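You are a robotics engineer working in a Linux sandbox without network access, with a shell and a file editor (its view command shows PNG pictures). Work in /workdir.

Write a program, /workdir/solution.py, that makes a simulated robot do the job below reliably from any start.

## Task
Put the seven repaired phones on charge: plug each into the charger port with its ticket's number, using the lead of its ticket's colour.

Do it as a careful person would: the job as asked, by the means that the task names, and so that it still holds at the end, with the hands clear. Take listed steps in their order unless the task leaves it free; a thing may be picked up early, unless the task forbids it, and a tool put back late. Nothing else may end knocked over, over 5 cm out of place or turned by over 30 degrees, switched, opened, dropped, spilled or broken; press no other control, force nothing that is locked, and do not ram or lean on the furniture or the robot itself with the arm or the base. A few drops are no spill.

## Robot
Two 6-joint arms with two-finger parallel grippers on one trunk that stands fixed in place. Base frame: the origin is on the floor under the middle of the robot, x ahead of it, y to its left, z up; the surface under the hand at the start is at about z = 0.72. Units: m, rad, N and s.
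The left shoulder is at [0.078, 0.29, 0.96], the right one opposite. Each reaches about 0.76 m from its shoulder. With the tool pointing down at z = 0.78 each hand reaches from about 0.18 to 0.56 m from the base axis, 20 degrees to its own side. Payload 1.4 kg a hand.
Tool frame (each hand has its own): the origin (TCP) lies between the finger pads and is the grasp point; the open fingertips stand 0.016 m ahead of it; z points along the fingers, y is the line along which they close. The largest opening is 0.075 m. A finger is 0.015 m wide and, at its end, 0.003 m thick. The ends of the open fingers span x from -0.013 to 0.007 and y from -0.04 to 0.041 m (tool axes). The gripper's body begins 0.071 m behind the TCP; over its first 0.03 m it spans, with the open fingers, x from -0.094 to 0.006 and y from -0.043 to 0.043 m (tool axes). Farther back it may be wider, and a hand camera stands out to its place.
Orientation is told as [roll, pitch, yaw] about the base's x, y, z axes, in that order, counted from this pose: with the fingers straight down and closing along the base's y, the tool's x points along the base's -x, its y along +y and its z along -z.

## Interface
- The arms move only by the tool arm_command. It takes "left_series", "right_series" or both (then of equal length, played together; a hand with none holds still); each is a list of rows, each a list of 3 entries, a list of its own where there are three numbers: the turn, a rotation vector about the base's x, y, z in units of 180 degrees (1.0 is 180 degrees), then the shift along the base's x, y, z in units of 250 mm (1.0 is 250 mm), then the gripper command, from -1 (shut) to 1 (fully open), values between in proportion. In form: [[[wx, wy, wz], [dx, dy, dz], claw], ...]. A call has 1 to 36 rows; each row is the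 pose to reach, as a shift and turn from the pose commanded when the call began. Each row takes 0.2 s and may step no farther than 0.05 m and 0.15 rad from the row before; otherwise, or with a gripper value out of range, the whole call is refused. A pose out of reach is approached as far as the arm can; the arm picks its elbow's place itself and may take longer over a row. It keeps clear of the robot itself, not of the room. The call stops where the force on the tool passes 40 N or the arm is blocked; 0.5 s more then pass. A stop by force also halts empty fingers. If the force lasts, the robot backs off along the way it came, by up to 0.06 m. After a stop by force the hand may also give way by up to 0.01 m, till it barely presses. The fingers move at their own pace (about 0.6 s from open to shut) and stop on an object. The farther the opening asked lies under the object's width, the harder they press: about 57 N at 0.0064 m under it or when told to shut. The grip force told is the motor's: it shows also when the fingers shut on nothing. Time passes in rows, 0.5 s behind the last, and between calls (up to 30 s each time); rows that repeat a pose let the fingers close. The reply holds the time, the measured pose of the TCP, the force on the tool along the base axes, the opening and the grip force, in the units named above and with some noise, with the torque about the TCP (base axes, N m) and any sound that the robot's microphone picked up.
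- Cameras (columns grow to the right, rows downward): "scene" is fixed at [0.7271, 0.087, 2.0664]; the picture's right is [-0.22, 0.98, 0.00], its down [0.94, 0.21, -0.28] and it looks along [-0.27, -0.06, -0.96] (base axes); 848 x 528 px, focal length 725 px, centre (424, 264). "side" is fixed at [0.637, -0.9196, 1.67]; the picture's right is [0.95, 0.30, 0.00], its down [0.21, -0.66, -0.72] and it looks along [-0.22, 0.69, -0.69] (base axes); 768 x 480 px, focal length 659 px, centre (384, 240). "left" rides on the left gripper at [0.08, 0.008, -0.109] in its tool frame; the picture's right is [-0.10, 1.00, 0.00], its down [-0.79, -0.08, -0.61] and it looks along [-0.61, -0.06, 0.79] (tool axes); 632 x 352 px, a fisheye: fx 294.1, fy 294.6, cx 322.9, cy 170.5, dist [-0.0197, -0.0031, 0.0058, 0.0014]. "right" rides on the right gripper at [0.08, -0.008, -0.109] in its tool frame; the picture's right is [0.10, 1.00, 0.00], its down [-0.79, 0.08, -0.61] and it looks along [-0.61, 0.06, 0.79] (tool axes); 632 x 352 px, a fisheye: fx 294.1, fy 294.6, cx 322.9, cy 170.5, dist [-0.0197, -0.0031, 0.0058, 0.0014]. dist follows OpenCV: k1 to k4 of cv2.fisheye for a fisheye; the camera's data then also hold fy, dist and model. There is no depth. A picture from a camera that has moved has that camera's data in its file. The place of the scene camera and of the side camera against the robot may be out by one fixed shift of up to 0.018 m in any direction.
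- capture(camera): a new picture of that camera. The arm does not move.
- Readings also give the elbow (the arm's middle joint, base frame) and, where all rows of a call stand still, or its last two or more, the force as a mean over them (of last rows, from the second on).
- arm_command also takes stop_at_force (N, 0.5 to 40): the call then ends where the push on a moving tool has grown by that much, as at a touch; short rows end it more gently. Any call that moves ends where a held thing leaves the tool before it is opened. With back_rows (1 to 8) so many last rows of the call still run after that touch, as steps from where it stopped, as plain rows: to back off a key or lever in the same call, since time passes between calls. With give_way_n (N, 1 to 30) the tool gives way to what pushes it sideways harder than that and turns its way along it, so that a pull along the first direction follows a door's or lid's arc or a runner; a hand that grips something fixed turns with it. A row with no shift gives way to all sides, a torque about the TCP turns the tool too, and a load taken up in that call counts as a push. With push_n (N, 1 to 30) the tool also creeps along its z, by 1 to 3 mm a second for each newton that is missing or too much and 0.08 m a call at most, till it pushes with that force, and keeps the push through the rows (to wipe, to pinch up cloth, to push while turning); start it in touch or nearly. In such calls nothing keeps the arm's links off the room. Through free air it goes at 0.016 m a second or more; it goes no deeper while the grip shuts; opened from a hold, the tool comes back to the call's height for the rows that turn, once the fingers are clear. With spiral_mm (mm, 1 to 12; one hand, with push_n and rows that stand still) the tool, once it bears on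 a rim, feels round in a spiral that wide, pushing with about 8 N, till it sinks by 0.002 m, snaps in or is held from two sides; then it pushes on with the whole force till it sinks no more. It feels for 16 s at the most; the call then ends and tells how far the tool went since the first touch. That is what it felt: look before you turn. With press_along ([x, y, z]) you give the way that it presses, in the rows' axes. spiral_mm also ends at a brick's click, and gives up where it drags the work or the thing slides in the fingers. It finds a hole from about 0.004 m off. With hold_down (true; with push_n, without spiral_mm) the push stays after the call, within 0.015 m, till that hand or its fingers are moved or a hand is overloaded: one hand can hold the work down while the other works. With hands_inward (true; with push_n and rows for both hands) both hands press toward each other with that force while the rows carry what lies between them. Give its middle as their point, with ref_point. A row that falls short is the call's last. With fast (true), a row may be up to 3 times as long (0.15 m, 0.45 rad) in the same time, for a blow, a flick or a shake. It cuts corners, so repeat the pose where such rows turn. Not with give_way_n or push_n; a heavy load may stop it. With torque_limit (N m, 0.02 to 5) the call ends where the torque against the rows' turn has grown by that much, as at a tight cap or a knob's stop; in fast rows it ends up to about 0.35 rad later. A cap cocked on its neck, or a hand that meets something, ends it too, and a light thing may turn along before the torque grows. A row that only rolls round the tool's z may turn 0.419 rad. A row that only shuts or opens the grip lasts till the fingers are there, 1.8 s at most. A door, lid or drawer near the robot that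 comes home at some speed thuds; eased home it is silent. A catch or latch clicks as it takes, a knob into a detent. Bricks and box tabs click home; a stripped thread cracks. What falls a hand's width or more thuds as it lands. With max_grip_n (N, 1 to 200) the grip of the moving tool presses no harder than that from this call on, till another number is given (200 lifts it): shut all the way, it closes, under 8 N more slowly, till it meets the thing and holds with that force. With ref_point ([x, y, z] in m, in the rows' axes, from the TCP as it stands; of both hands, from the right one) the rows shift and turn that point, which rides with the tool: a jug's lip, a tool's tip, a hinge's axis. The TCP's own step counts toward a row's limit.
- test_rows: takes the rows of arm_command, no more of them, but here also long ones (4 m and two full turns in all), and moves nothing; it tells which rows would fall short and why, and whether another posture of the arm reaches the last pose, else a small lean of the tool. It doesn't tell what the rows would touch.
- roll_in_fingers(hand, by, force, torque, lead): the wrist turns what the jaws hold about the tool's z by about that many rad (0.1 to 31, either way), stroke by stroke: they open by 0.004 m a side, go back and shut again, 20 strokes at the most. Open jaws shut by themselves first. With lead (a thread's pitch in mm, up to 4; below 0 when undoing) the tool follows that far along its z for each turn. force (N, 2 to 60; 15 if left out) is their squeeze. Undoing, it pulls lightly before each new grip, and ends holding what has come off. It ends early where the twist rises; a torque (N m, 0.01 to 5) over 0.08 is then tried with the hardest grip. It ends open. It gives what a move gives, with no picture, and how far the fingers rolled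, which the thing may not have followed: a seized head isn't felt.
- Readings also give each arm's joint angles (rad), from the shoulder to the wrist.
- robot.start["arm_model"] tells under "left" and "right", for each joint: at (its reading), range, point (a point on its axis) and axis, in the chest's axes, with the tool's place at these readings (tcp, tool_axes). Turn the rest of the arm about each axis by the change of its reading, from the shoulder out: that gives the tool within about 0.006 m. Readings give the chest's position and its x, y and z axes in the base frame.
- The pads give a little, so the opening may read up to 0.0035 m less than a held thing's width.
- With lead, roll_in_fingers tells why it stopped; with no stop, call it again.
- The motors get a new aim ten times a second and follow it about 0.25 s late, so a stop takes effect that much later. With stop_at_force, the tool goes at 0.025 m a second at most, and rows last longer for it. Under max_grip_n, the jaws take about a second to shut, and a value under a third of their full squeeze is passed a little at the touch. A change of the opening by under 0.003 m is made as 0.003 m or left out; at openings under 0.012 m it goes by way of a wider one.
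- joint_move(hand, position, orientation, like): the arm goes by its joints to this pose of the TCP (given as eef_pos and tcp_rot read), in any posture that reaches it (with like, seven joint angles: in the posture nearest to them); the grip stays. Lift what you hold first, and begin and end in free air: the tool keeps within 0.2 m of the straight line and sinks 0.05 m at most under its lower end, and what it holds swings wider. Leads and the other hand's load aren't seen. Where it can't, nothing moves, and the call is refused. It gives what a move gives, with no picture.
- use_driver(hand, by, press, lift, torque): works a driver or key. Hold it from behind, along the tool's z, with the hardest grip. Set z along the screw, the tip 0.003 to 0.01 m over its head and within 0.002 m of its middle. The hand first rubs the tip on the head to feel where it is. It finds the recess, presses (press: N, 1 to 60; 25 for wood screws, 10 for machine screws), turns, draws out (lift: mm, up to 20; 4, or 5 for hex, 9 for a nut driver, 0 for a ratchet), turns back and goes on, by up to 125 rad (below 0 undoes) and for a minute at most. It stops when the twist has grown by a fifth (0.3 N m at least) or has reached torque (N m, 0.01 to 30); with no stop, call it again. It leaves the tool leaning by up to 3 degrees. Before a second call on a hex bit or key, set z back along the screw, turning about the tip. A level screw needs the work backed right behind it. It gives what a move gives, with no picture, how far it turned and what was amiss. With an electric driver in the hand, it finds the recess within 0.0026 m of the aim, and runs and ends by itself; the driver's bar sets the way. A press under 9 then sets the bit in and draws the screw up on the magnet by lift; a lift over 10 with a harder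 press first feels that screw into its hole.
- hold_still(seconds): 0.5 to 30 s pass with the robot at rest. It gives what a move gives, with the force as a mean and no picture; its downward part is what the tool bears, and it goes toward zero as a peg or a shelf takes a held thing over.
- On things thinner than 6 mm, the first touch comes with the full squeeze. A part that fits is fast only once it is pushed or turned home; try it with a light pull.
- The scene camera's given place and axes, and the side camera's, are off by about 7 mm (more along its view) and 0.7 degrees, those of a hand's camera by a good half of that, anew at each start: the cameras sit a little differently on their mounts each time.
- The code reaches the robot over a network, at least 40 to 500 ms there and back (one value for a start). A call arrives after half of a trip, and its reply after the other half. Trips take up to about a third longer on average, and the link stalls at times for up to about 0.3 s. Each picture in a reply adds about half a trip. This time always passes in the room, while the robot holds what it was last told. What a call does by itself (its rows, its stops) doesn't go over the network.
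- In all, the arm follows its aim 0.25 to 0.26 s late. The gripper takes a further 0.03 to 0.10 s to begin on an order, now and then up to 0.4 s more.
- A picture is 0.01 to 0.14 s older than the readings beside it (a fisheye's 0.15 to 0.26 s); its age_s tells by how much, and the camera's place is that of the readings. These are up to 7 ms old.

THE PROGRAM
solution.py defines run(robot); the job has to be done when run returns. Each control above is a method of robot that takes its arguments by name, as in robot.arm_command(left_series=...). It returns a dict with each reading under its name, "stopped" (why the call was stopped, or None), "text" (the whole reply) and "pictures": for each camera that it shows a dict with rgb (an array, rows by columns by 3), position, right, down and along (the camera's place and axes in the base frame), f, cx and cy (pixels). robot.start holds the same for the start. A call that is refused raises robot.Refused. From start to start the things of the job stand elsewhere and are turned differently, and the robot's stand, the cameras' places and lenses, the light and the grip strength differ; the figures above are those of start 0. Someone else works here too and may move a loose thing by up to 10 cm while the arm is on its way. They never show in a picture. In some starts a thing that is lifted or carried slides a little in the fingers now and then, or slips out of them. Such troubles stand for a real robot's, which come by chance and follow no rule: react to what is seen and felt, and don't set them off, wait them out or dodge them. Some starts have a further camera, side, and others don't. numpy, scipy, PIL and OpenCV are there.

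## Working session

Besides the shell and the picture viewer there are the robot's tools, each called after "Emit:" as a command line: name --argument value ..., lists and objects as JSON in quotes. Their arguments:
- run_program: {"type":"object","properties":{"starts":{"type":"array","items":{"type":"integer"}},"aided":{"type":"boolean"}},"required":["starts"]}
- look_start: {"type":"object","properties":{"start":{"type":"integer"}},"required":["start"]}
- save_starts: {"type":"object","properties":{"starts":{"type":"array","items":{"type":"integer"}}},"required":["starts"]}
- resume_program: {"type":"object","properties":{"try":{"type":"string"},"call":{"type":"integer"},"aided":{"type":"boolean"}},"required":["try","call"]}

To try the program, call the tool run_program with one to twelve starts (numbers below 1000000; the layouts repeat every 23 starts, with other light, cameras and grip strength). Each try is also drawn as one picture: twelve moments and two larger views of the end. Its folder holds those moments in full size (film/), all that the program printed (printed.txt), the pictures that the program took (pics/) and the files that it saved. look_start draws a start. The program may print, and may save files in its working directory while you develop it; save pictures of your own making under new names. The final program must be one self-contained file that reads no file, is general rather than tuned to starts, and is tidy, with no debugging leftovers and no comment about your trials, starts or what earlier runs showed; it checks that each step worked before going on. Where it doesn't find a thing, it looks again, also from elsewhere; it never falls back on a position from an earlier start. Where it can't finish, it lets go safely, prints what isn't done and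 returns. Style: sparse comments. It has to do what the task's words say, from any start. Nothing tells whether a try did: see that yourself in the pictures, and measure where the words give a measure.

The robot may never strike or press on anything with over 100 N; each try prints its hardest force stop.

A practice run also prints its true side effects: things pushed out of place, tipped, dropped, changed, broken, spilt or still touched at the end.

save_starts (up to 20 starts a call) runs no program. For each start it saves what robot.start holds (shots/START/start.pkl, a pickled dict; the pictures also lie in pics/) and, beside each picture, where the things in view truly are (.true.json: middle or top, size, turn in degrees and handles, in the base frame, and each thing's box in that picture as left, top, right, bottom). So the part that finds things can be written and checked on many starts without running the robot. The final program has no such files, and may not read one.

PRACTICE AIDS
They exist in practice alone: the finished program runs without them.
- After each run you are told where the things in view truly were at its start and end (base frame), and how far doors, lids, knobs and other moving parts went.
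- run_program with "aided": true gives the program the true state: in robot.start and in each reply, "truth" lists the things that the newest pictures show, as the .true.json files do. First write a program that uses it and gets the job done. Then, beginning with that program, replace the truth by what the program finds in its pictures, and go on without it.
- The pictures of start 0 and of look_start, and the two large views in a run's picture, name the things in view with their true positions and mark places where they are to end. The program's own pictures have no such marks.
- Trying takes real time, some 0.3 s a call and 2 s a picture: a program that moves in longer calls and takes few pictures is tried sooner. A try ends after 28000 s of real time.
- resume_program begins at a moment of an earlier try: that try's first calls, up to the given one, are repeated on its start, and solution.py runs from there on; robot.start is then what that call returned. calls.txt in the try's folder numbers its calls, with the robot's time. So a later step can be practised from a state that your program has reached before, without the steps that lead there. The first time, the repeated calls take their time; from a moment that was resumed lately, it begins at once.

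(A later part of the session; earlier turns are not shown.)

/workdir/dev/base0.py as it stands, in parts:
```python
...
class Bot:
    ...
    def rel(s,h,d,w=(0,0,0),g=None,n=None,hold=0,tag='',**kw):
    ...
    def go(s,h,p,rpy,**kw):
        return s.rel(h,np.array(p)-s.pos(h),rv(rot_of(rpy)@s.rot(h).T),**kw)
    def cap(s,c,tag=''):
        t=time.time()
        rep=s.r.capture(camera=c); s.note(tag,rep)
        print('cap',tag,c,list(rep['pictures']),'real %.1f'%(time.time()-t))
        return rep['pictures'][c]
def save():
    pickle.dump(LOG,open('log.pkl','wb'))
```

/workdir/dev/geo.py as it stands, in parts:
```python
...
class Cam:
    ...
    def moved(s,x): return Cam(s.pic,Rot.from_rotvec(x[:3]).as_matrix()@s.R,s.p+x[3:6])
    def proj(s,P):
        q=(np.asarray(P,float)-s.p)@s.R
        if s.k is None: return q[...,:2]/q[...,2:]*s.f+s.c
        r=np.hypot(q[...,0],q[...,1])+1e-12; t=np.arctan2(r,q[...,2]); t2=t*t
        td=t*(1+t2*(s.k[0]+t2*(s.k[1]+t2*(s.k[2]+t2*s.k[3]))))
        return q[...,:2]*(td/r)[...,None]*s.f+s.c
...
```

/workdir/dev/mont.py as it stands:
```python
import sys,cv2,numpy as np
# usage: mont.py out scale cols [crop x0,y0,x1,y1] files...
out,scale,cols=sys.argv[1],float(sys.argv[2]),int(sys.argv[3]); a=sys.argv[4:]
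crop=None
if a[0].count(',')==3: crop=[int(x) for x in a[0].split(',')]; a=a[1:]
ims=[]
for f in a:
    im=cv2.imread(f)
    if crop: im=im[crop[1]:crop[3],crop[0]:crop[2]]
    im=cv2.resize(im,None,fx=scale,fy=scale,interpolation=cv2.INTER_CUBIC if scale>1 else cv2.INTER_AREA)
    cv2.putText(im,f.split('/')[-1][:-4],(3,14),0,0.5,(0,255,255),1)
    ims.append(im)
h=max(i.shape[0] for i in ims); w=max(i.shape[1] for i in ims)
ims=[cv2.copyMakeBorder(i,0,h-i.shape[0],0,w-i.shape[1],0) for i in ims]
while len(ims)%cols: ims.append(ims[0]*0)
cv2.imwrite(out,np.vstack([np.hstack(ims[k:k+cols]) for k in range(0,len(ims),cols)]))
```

View /workdir/v/a.png

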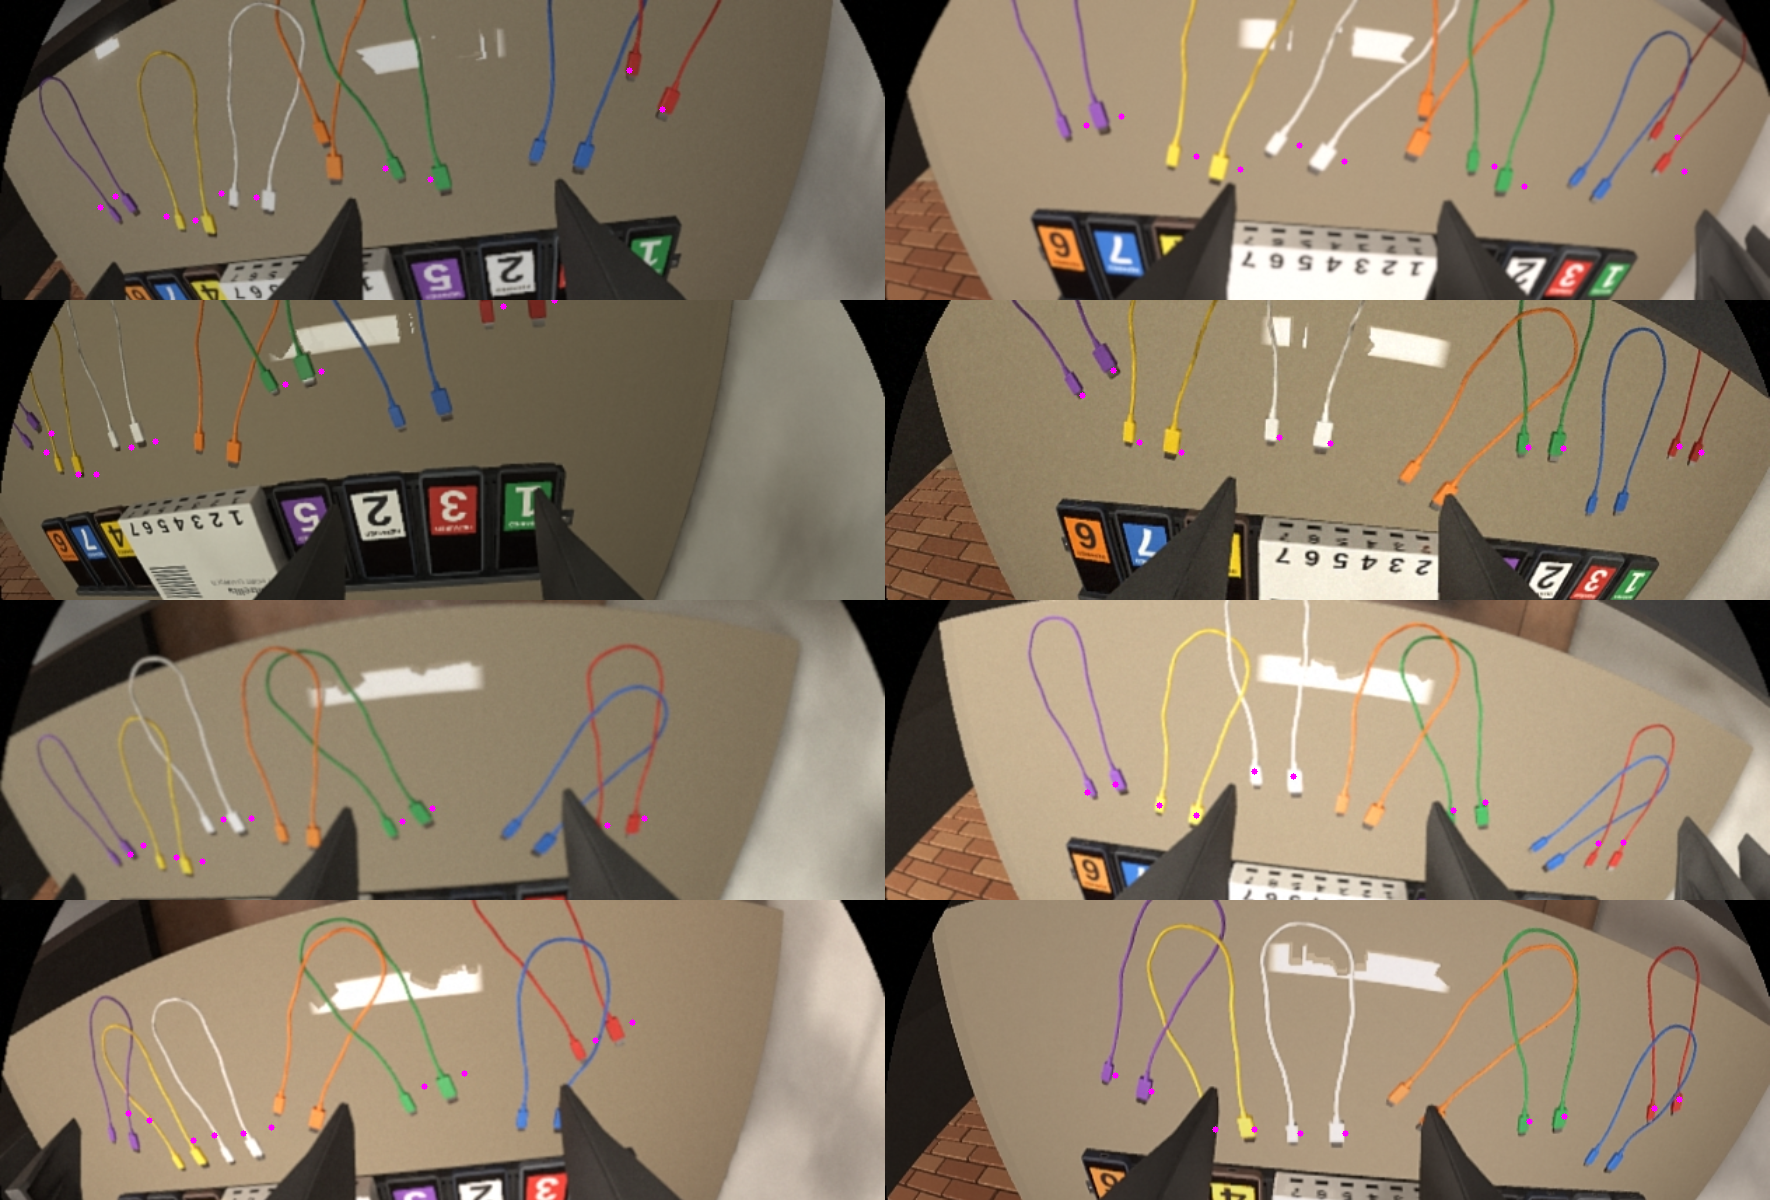

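View /workdir/v/b.png

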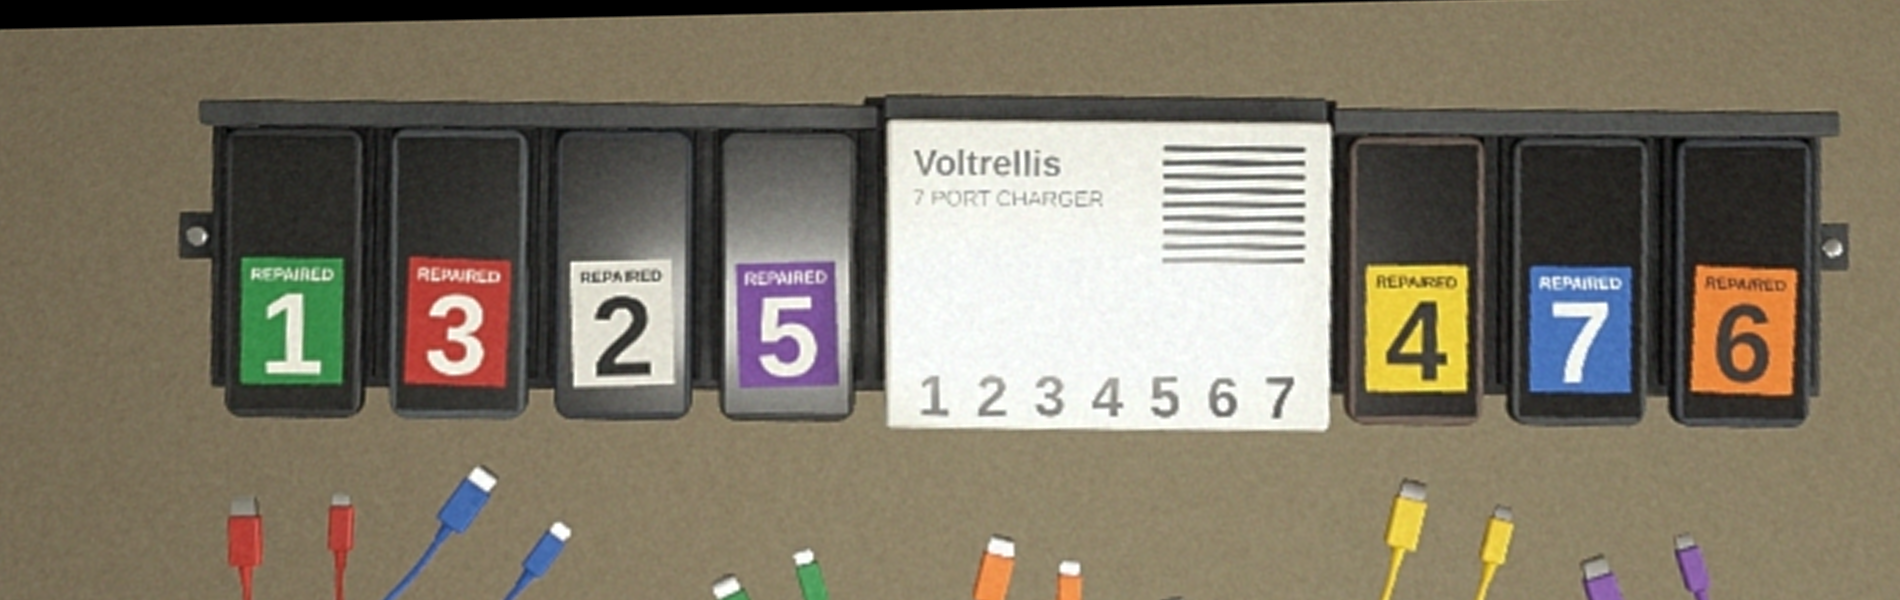

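```bash
cd /workdir; cat > dev/zoom.py <<'EOF'
import sys,cv2,numpy as np
def zoom(f,crop,sc,gamma=1.0,step=10):
    im=cv2.imread(f); x0,y0,x1,y1=crop
    im=cv2.resize(im[y0:y1,x0:x1],None,fx=sc,fy=sc,interpolation=cv2.INTER_CUBIC)
    im=(255*(im/255.)**gamma).astype(np.uint8)
    for x in range((x0//step+1)*step,x1,step):
        X=int((x-x0+.5)*sc); cv2.line(im,(X,0),(X,6),(0,255,255),1)
        if x%(2*step)==0: cv2.putText(im,str(x),(X-12,18),0,0.4,(0,255,255),1)
    for y in range((y0//step+1)*step,y1,step):
        Y=int((y-y0+.5)*sc); cv2.line(im,(0,Y),(6,Y),(0,255,255),1); cv2.putText(im,str(y),(8,Y+4),0,0.4,(0,255,255),1)
    return im
if __name__=='__main__':
    out=sys.argv[1]; sc=float(sys.argv[2]); g=float(sys.argv[3]); a=sys.argv[4:]
    ims=[zoom(a[i],[int(x) for x in a[i+1].split(',')],sc,g) for i in range(0,len(a),2)]
    w=max(i.shape[1] for i in ims)
    cv2.imwrite(out,np.vstack([cv2.copyMakeBorder(i,0,2,0,w-i.shape[1],0) for i in ims]))
EOF
R=runs/003_start0/pics; python3 dev/zoom.py v/a.png 3 0.6 $R/003_right.png 0,40,632,200 $R/011_right.png 50,70,632,250 $R/014_right.png 150,80,632,250
```

```text
(no output)
```

View /workdir/v/a.png

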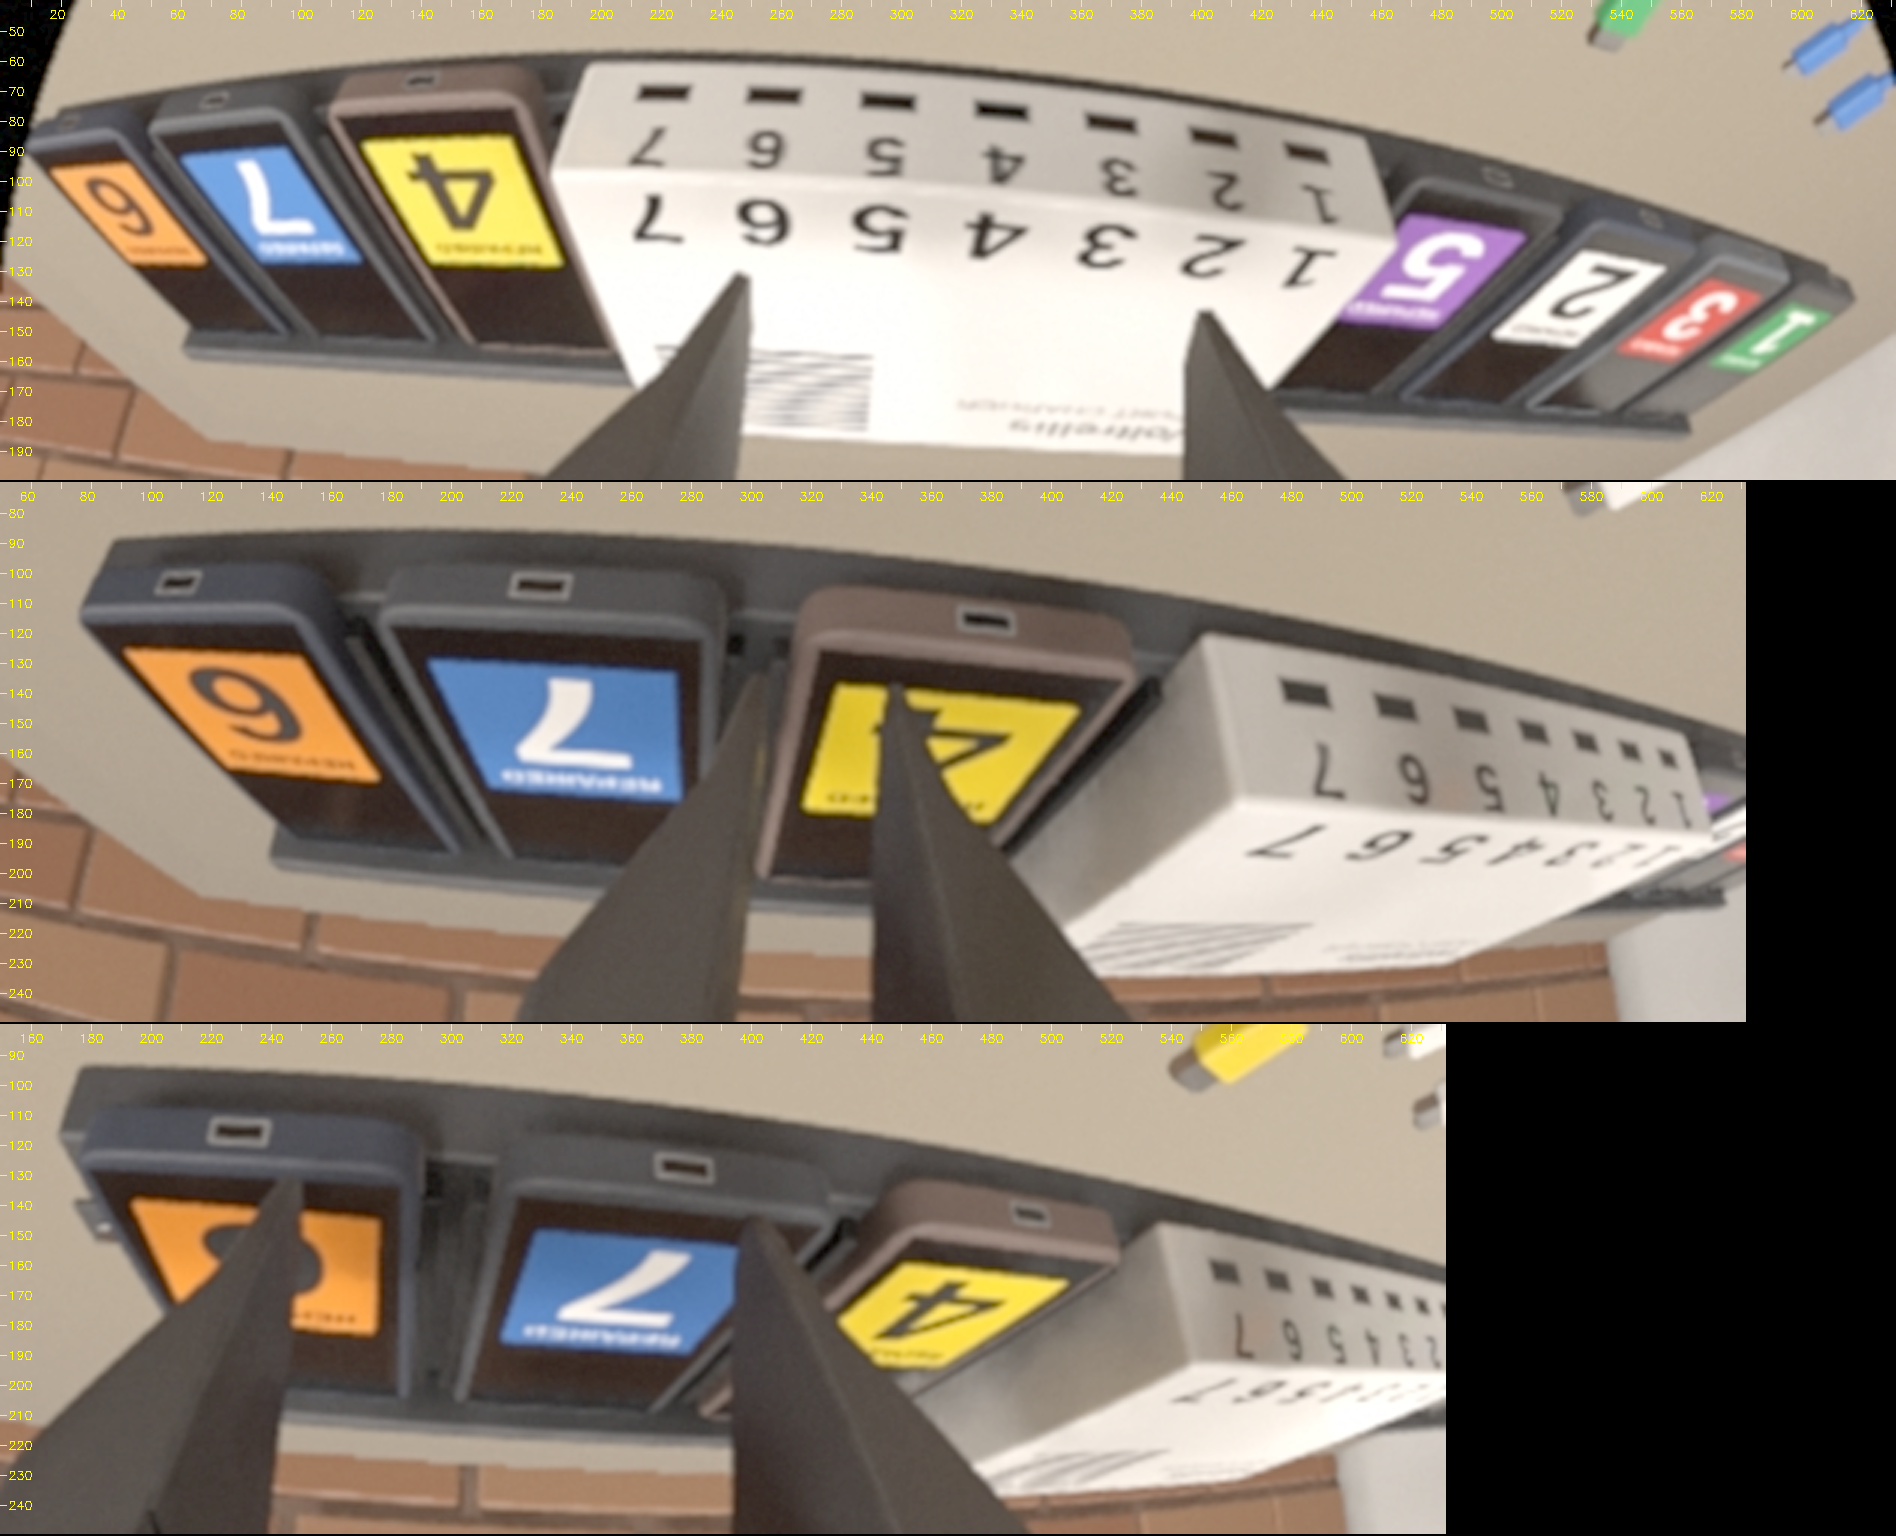

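```bash
cd /workdir; cat > dev/ba0.py <<'EOF'
import sys; sys.path.insert(0,'dev')
from geo import *
L=pickle.load(open('runs/003_start0/log.pkl','rb'))
pics={t:r['pictures']['right'] for t,r in L if t and 'right' in r.get('pictures',{})}
names='pz cw cz0 cz1 qx qz tx0 tx1 tw tz y0 rx ry'.split()
x0=dict(pz=.024,cw=.107,cz0=.012,cz1=.065,qx=0.0,qz=.024,tx0=.015,tx1=.078,tw=.0255,tz=.03,y0=.157,rx=.012,ry=-.362)
slot={'5':0,'2':1,'3':2,'1':3,'4':-1,'7':-2,'6':-3}
def pt(n,m):
    k=n[0]
    if k=='p': return [0,(4-int(n[1]))*.028,m['pz']]
    if k=='c': return [0,m['cw']*(1 if n[1]=='+' else -1),m['cz'+n[2]]]
    if k=='r': return [m['rx'],m['ry'],0]
    s=slot[n[1]]; y=m['y0']+s*.082 if s>=0 else -m['y0']+(s+1)*.082
    if k=='q': return [m['qx'],y,m['qz']]
    return [m['tx'+n[2]],y+m['tw']*(1 if n[3]=='+' else -1),m['tz']]
obs={'a':((0,40,0),{'p7':(663,92),'p6':(774,96),'p5':(888,102),'p4':(1001,111),'p3':(1111,123),'p2':(1213,138),'p1':(1306,154),'c-0':(589,62),'c+0':(1365,139),'c-1':(551,172),'c+1':(1397,245),'q4':(421,80),'q7':(214,99),'q6':(69,121),'q5':(1497,177),'q2':(1651,218),
't40-':(360,138),'t40+':(512,136),'t41+':(563,268),'t41-':(427,265),'t70-':(180,155),'t70+':(287,146),'t71+':(362,263),'t71-':(256,262),'t60-':(48,169),'t60+':(113,163),'t61+':(207,264),'t61-':(135,264),'t50-':(1408,213),'t50+':(1527,232),'t51+':(1440,330),'t20-':(1584,249),'t20+':(1667,266),'t21+':(1578,346),'t21-':(1492,338),'t10-':(1790,306),'t10+':(1830,313),'t11+':(1757,371),'t11-':(1711,367)}),
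'd':((50,70,482),{'q6':(178,582),'q7':(541,586),'q4':(986,621),'p7':(1305,694),'p6':(1396,707),'p5':(1471,721),'p4':(1534,733),'p3':(1586,743),'p2':(1630,751),'p1':(1667,759),'c-0':(1202,633),'c-1':(1238,800),'c+1':(1713,833),'t60-':(122,647),'t60+':(305,657),'t61+':(382,782),'t61-':(229,770),'t70-':(427,658),'t70+':(678,672),'t71+':(683,801),'t71-':(492,790),'t40-':(835,683),'t40+':(1081,707),'t41+':(985,824),'t41-':(802,811),'r':(114,540)}),
'e':((150,80,1024),{'q6':(239,1131),'q7':(684,1167),'q4':(1030,1214),'p7':(1224,1272),'p6':(1277,1281),'p5':(1322,1288),'t60-':(131,1199),'t60+':(380,1218),'t61+':(376,1335),'t70-':(536,1229),'t71-':(500,1344),'t71+':(693,1354),'t40-':(904,1261),'t40+':(1070,1281),'t41+':(943,1367),'r':(80,1067)})}
def res(x,show=False):
    m=dict(zip(names,x)); rack=x[13:16]; out=[]
    for i,(t,(o,pts)) in enumerate(obs.items()):
        d=x[16+6*i:22+6*i]; cam=Cam(pics[t]).moved(d)
        P=np.array([pt(n,m) for n in pts])@Rot.from_rotvec([0,0,rack[2]]).as_matrix().T+[rack[0],rack[1],.72]
        uv=(np.array(list(pts.values()))-[0,o[2]]+.5)/3-.5+o[:2]
        r=cam.proj(P)-uv; out+=list(r.ravel())+list(d/[.1,.1,.1,.02,.02,.02])
        if show: print(t,np.round(np.degrees(d[:3]),2),np.round(d[3:]*1000,1),np.std(r))
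    return np.array(out)
x=np.r_[[x0[n] for n in names],.52,-.06,0,np.zeros(18)]
r=least_squares(res,x,x_scale=0.01); res(r.x,True)
print({n:round(v*1000,1) for n,v in zip(names,r.x)},r.x[13:16])
EOF
python3 dev/ba0.py
```

```text
a [2.45 0.2  0.73] [6.1 2.  1.8] 0.7720929850048465
d [ 1.74 -1.46  0.62] [-1.5 -0.   1.4] 0.7172489036337852
e [ 1.35 -2.05  0.72] [-4.6 -2.   1.3] 0.5268982463883266
{'pz': np.float64(32.4), 'cw': np.float64(107.2), 'cz0': np.float64(20.7), 'cz1': np.float64(58.4), 'qx': np.float64(-1.1), 'qz': np.float64(25.7), 'tx0': np.float64(16.7), 'tx1': np.float64(78.9), 'tw': np.float64(25.7), 'tz': np.float64(31.3), 'y0': np.float64(156.7), 'rx': np.float64(13.8), 'ry': np.float64(-365.5)} [ 0.49672345 -0.05874491 -0.03006558]
```

```bash
cd /workdir; cat >> dev/base0.py <<'EOF'
def tr(b,name):
    for t in b.last['truth']:
        if t['name']==name:
            print('   TRUE',name,t['centre'],t.get('yaw'),t.get('tilt'),t.get('foot_top_z')); return t
EOF
cat dev/base0.py > solution.py; cat >> solution.py <<'EOF'
def run(robot):
    b=Bot(robot)
    P=-np.radians(25)
    try:
        b.go('left',[0.30,0.30,0.95],[0,0,0])
        t=tr(b,'wide yellow plug'); c=np.array(t['centre']); yaw=np.radians(t['yaw']+90)
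        u=np.array([np.cos(yaw),np.sin(yaw),0])
        p=c-u*0.008+[0,-0.003,0]
        b.go('right',[p[0],p[1],0.77],[0,P,yaw],g=-0.1); b.go('right',[p[0],p[1],0.76],[0,P,yaw]); b.cap('right','pre')
        r=b.go('right',[p[0],p[1],0.725],[0,P,yaw],stop_at_force=8,n=6); print(r['text']); b.cap('right','down')
        r=b.rel('right',[0,0,0],g=-1,hold=3); print(r['text']); b.cap('right','shut'); tr(b,'wide yellow plug')
        b.rel('right',[0,0,0.04]); b.cap('right','up'); tr(b,'wide yellow plug')
        b.go('right',[0.40,-0.06,0.82],[0,P,0]); b.cap('right','air'); tr(b,'wide yellow plug')
        b.go('left',[0.40,0.12,0.84],[0,0,-1.57],g=1); b.cap('left','side1')
        b.go('left',[0.40,0.06,0.82],[0,-0.2,-1.57],g=1); b.cap('left','side2')
        b.go('left',[0.38,0.15,0.90],[0,0,-1.57],g=1)
        b.go('left',[0.35,0.25,0.90],[0,0,0],g=1)
        b.go('right',[0.445,-0.06,0.765],[0,P,-0.03]); b.go('right',[0.445,-0.06,0.762],[0,P,-0.03]); b.cap('right','port'); tr(b,'wide yellow plug')
        b.cap('scene')
    finally:
        save()
EOF
```

```text
(no output)
```

Emit:
run_program --starts '[0]' --aided true

```text
start 0: the program ran to its end; ended at 27 s after 22 calls; force stops 0; side effects: charge yellow lead a is still touched; picture: runs/004_start0/film.png
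truly, at the start (base frame, m): green lead middle [0.288, 0.076, 0.723]; wide green plug middle [0.422, 0.114, 0.724], turned -84.0 degrees; narrow green plug middle [0.404, 0.071, 0.723], turned -79.0 degrees; red lead middle [0.22, 0.374, 0.722]; wide red plug middle [0.358, 0.35, 0.724], turned -112.0 degrees; narrow red plug middle [0.318, 0.309, 0.724], turned -98.0 degrees; white lead middle [0.3, -0.048, 0.723]; wide white plug middle [0.419, -0.081, 0.724], turned -115.0 degrees; narrow white plug middle [0.407, -0.126, 0.723], turned -119.0 degrees; purple lead middle [0.265, -0.359, 0.722]; wide purple plug middle [0.383, -0.308, 0.724], turned -77.0 degrees; narrow purple plug middle [0.394, -0.355, 0.723], turned -77.0 degrees; yellow lead middle [0.309, -0.175, 0.722]; wide yellow plug middle [0.438, -0.183, 0.724], turned -104.0 degrees; narrow yellow plug middle [0.426, -0.229, 0.723], turned -104.0 degrees; blue lead middle [0.286, 0.268, 0.723]
truly, at the end (base frame, m): green lead middle [0.288, 0.076, 0.723]; wide green plug middle [0.422, 0.114, 0.724], turned -84.0 degrees; narrow green plug middle [0.404, 0.071, 0.723], turned -79.0 degrees; red lead middle [0.22, 0.374, 0.722]; wide red plug middle [0.358, 0.35, 0.724], turned -112.0 degrees; narrow red plug middle [0.318, 0.309, 0.724], turned -98.0 degrees; white lead middle [0.3, -0.048, 0.723]; wide white plug middle [0.419, -0.081, 0.724], turned -115.0 degrees; narrow white plug middle [0.407, -0.126, 0.723], turned -119.0 degrees; purple lead middle [0.265, -0.359, 0.722]; wide purple plug middle [0.383, -0.308, 0.724], turned -77.0 degrees; narrow purple plug middle [0.394, -0.355, 0.723], turned -77.0 degrees; yellow lead middle [0.315, -0.133, 0.728]; wide yellow plug middle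 [0.451, -0.058, 0.749], turned -89.0 degrees; narrow yellow plug middle [0.426, -0.229, 0.723], turned -104.0 degrees; blue lead middle [0.286, 0.268, 0.723]
 None [] t 10.1 real 1.3
clock: 10.1
left_eef_pos: [0.3006, 0.3, 0.9498]
left_tcp_rot: [0.007, 0.003, 0.0]
left_ft_force: [0.2, 0.0, 0.0]
left_mean force: [0.17, -0.04, 0.34]
left_wrist_torque: [0.01, 0.0, -0.02]
left_gripper_width: 0.075
left_grip_force: 0.1
left_joint angles: [0.003, 0.059, 0.0, 1.885, 1.201, 1.578, 0.003]
left_elbow: [0.096, 0.2999, 1.2241]
right_eef_pos: [0.43, -0.1847, 0.734]
right_tcp_rot: [-0.004, -0.436, -0.243]
right_ft_force: [-0.8, 0.0, 0.9]
right_mean force: [-0.88, 0.16, 0.07]
right_wrist_torque: [-0.02, -0.01, -0.05]
right_gripper_width: 0.0147
right_grip_force: 57.1
right_joint angles: [0.347, 0.648, 0.0, 2.066, 0.059, 1.812, 0.546]
right_elbow: [0.2289, -0.2391, 1.17]
right joints allow a turn about the tool's z of: [1.571, -2.618]
chest position: [-0.0001, -0.0001, 0.9602]
chest axes: [[1.0, 0.0, 0.0], [0.0, 1.0, 0.0], [0.0, 0.0, 1.0]]
cap shut right ['right'] real 1.0
   TRUE wide yellow plug [0.437, -0.185, 0.724] -102.0 90 [0.72, 0.728]
 right d [0.   0.   0.04] -> [0.428, -0.1855, 0.7704] [-0.007, -0.432, -0.239] F [1.0, 0.3, -0.9] w 0.0147 None [] t 11.5 real 1.3
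cap up right ['right'] real 1.2
   TRUE wide yellow plug [0.435, -0.186, 0.76] -102.0 90 [0.756, 0.764]
 right d [-0.028   0.1255  0.0496] -> [0.4027, -0.0598, 0.824] [0.005, -0.445, -0.005] F [1.8, 0.0, -0.4] w 0.0147 None [] t 13.6 real 2.1
cap air right ['right'] real 1.2
   TRUE wide yellow plug [0.408, -0.057, 0.811] -88.0 90 [0.807, 0.815]
 left d [ 0.0995 -0.1802 -0.1098] -> [0.3981, 0.1215, 0.8416] [-0.007, 0.005, -1.562] F [-3.2, 2.4, -0.4] w 0.075 None [] t 17.4 real 2.4
cap side1 left ['left'] real 2.6
 left d [ 0.0019 -0.0615 -0.0216] -> [0.3998, 0.118, 0.8401] [-0.002, -0.008, -1.564] F [1.0, -1.4, 0.1] w 0.075 None [] t 18.7 real 0.6
cap side2 left ['left'] real 1.0
 left d [-0.0198  0.032   0.0599] -> [0.3807, 0.1444, 0.8972] [-0.002, -0.005, -1.58] F [4.1, -2.4, 0.9] w 0.075 None [] t 20.3 real 1.0
 left d [-0.0307  0.1056  0.0028] -> [0.3495, 0.2516, 0.9009] [0.005, 0.005, -0.006] F [2.3, -0.6, 0.6] w 0.075 None [] t 23.9 real 2.5
 right d [ 0.0428 -0.001  -0.0588] -> [0.4415, -0.061, 0.7657] [-0.009, -0.431, -0.025] F [-3.0, -1.7, 0.7] w 0.0147 None [] t 25.2 real 2.0
 right d [ 0.0035  0.001  -0.0037] -> [0.4451, -0.0607, 0.7615] [-0.003, -0.433, -0.028] F [-1.2, -1.7, 0.3] w 0.0147 None [] t 26.2 real 1.8
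cap port right ['right'] real 1.2
   TRUE wide yellow plug [0.451, -0.058, 0.749] -89.0 90 [0.745, 0.753]
cap  scene ['scene'] real 1.0
```

```bash
cd /workdir; R=runs/004_start0; grep -v '^left_\|^right_\|^chest' $R/printed.txt | head -20; ls $R/pics/*.png; python3 dev/mont.py v/a.png 1.4 2 $(ls $R/pics/*.png | grep -v 000_ | grep -v scene)
```

```text
 left d [-0.0012  0.1539 -0.0201] -> [0.3007, 0.3, 0.95] [0.006, 0.003, 0.0] F [3.5, -0.3, 0.8] w 0.075 None [] t 1.9 real 0.8
   TRUE wide yellow plug [0.438, -0.183, 0.724] -104.0 90 [0.72, 0.728]
 right d [ 0.1108 -0.0855 -0.1997] -> [0.4303, -0.1824, 0.7723] [0.01, -0.433, -0.249] F [0.7, 0.3, 1.3] w 0.0339 None [] t 4.4 real 1.0
 right d [-0.0001 -0.0017 -0.0123] -> [0.4301, -0.1848, 0.7596] [-0.002, -0.438, -0.246] F [-2.4, -1.0, 1.8] w 0.0339 None [] t 5.3 real 0.4
cap pre right ['right'] real 1.9
 right d [ 0.0001  0.0007 -0.0346] -> [0.4309, -0.1836, 0.7345] [0.0, -0.442, -0.243] F [0.3, 0.3, 0.3] w 0.0339 stopped in row 6 (right hand): the force on the tool changed by as much as was asked; the commanded pose now lies on the row's line, as far along as the tool got [] t 8.0 real 1.1
clock: 8.0
right joints allow a turn about the tool's z of: [1.571, -2.618]
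stopped in row 6 (right hand): the force on the tool changed by as much as was asked; the commanded pose now lies on the row's line, as far along as the tool got
cap down right ['right'] real 1.0
 right d [0. 0. 0.] -> [0.43, -0.1847, 0.734] [-0.004, -0.436, -0.243] F [-0.8, 0.0, 0.9] w 0.0147 None [] t 10.1 real 1.3
clock: 10.1
right joints allow a turn about the tool's z of: [1.571, -2.618]
cap shut right ['right'] real 1.0
   TRUE wide yellow plug [0.437, -0.185, 0.724] -102.0 90 [0.72, 0.728]
 right d [0.   0.   0.04] -> [0.428, -0.1855, 0.7704] [-0.007, -0.432, -0.239] F [1.0, 0.3, -0.9] w 0.0147 None [] t 11.5 real 1.3
cap up right ['right'] real 1.2
   TRUE wide yellow plug [0.435, -0.186, 0.76] -102.0 90 [0.756, 0.764]
 right d [-0.028   0.1255  0.0496] -> [0.4027, -0.0598, 0.824] [0.005, -0.445, -0.005] F [1.8, 0.0, -0.4] w 0.0147 None [] t 13.6 real 2.1
cap air right ['right'] real 1.2
runs/004_start0/pics/000_left.png
runs/004_start0/pics/000_right.png
runs/004_start0/pics/000_scene.png
runs/004_start0/pics/000_side.png
runs/004_start0/pics/005_right.png
runs/004_start0/pics/007_right.png
runs/004_start0/pics/009_right.png
runs/004_start0/pics/012_right.png
runs/004_start0/pics/014_right.png
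runs/004_start0/pics/017_left.png
runs/004_start0/pics/019_left.png
runs/004_start0/pics/025_right.png
runs/004_start0/pics/026_scene.png
```

View /workdir/v/a.png

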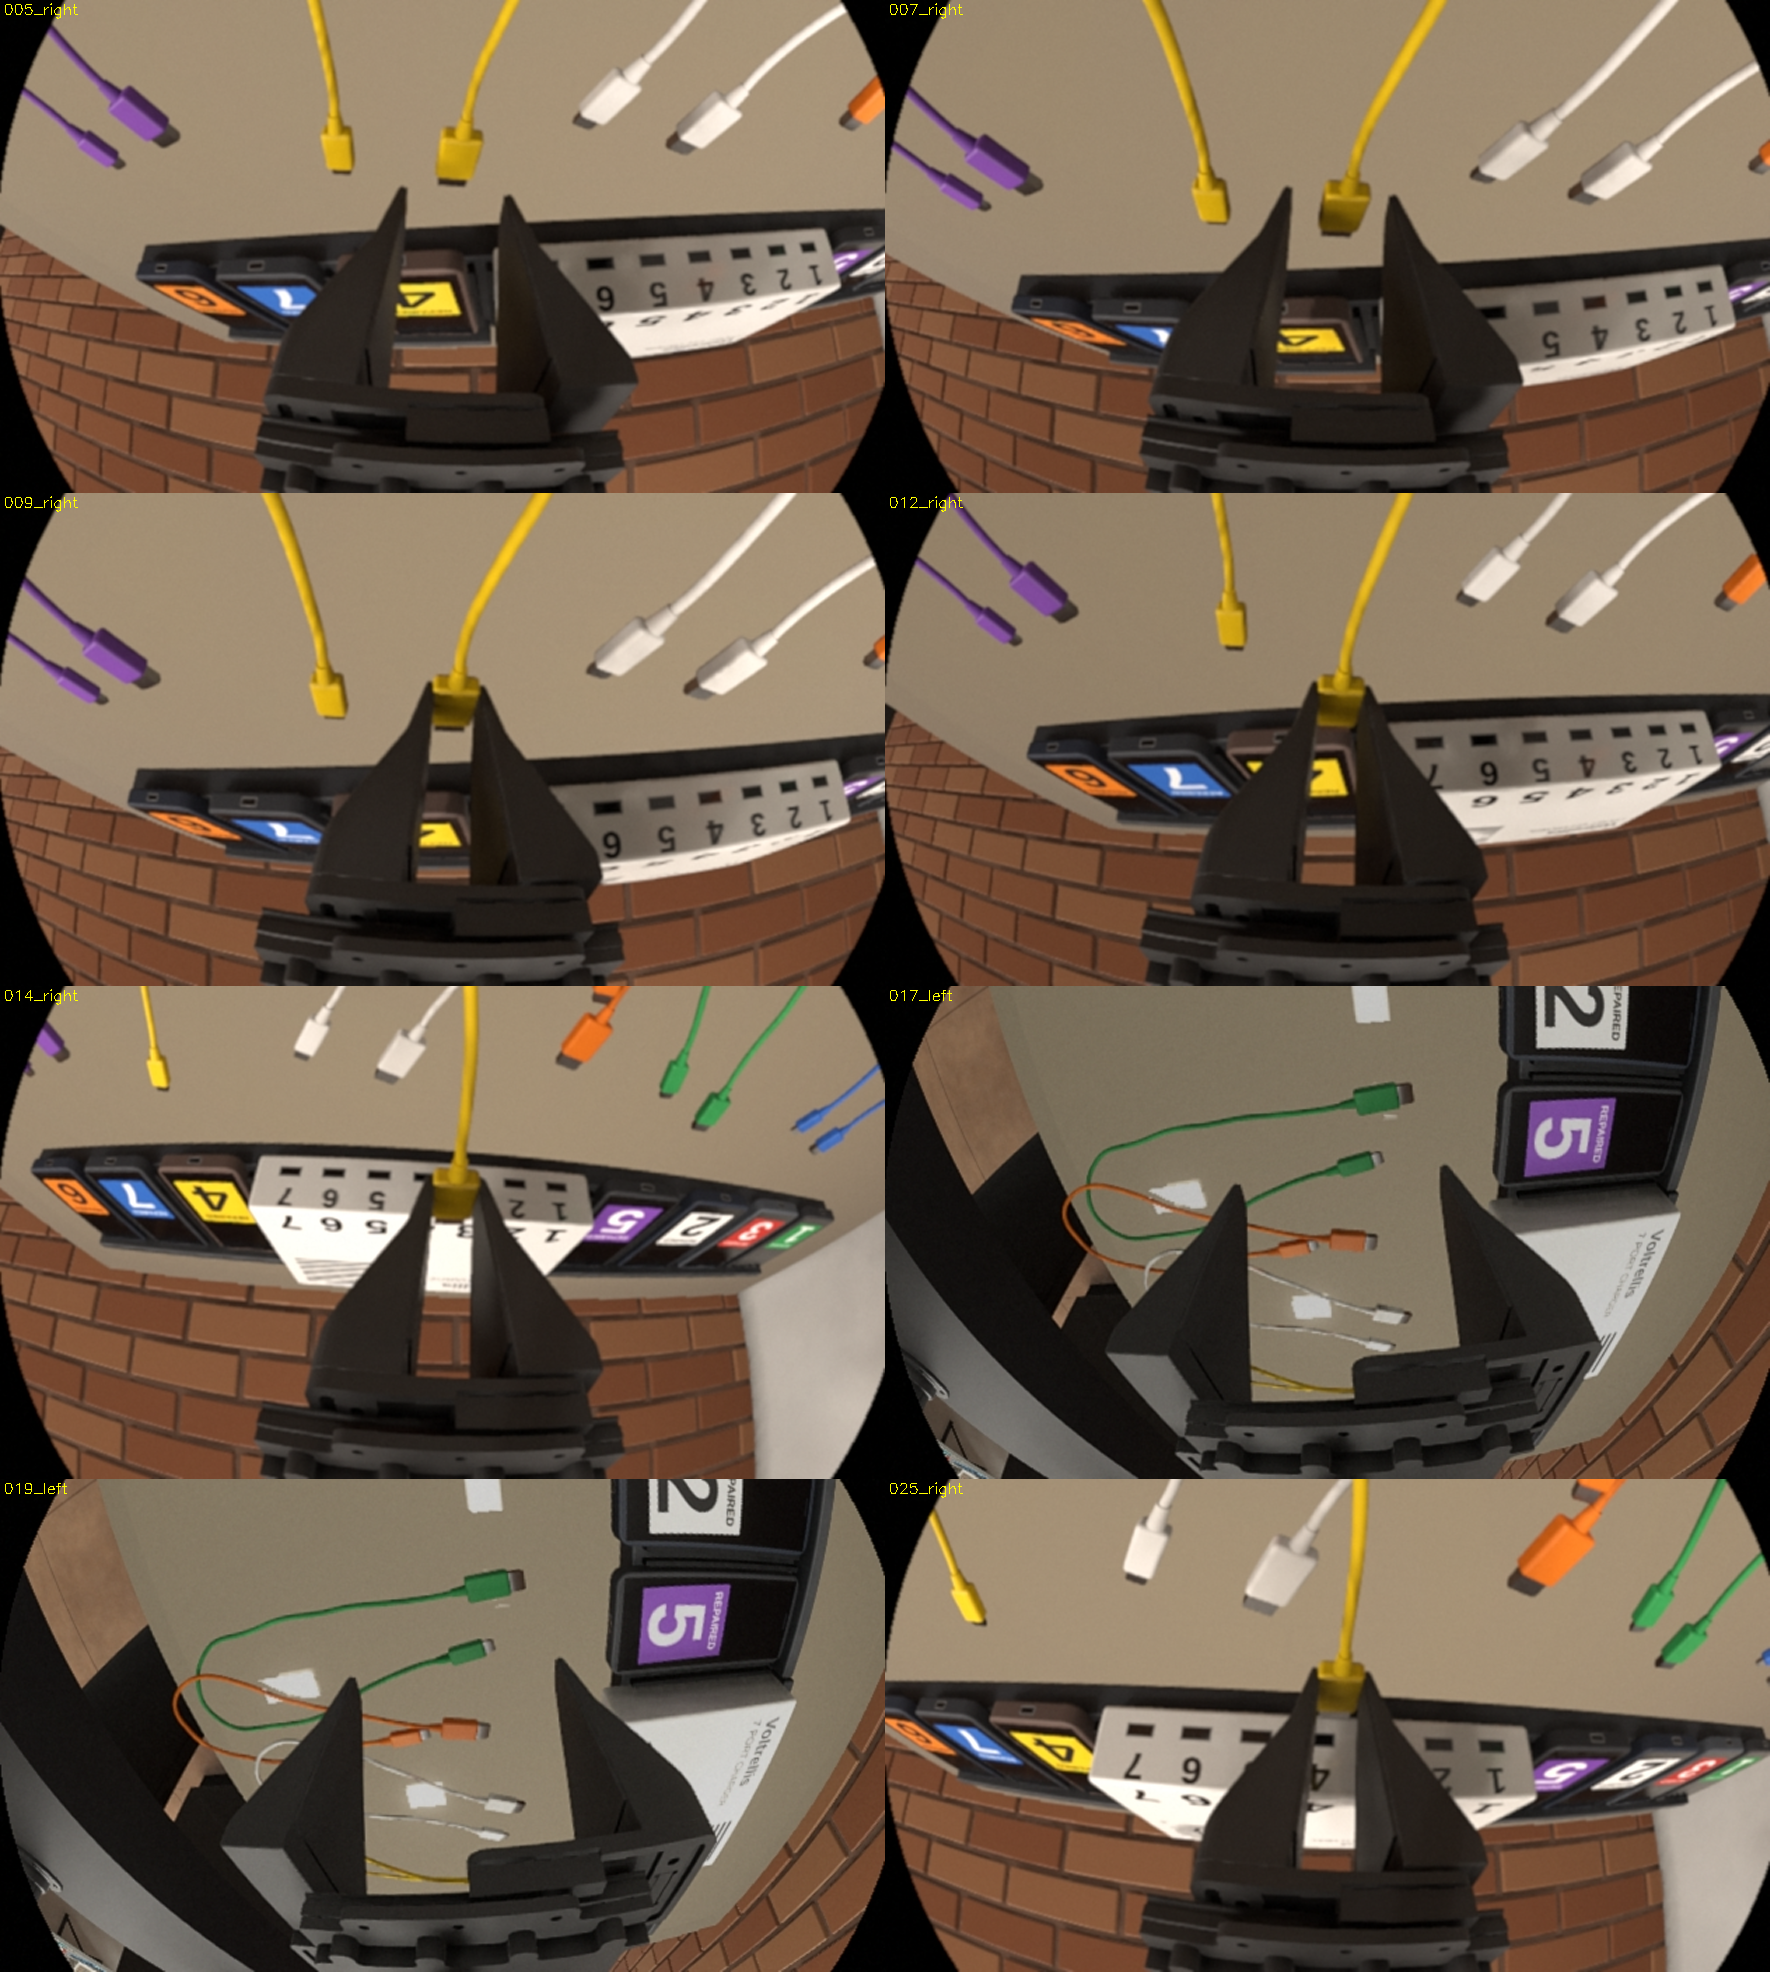

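```bash
cd /workdir; cat > dev/fing.py <<'EOF'
import sys; sys.path.insert(0,'dev')
from geo import *
from zoom import zoom
ims=[zoom('runs/003_start0/pics/017_right.png',[120,110,520,352],2.4,0.5),zoom('runs/004_start0/pics/009_right.png',[120,110,520,352],2.4,0.5),
 zoom('runs/004_start0/pics/017_left.png',[120,110,520,352],2.4,0.5),zoom('runs/004_start0/pics/007_right.png',[120,110,520,352],2.4,0.5)]
cv2.imwrite('v/a.png',np.vstack([np.hstack(ims[:2]),np.hstack(ims[2:])]))
ims=[zoom('runs/004_start0/pics/007_right.png',[270,110,380,190],8,0.7),zoom('runs/004_start0/pics/009_right.png',[270,110,380,190],8,0.7),
zoom('runs/004_start0/pics/025_right.png',[270,110,380,190],8,0.7),zoom('shots/2/pics/000_scene.png',[70,130,290,290],4,0.6)]
cv2.imwrite('v/b.png',np.vstack([np.hstack(ims[:2]),np.hstack(ims[2:])]))
EOF
python3 dev/fing.py
```

```text
(no output)
```

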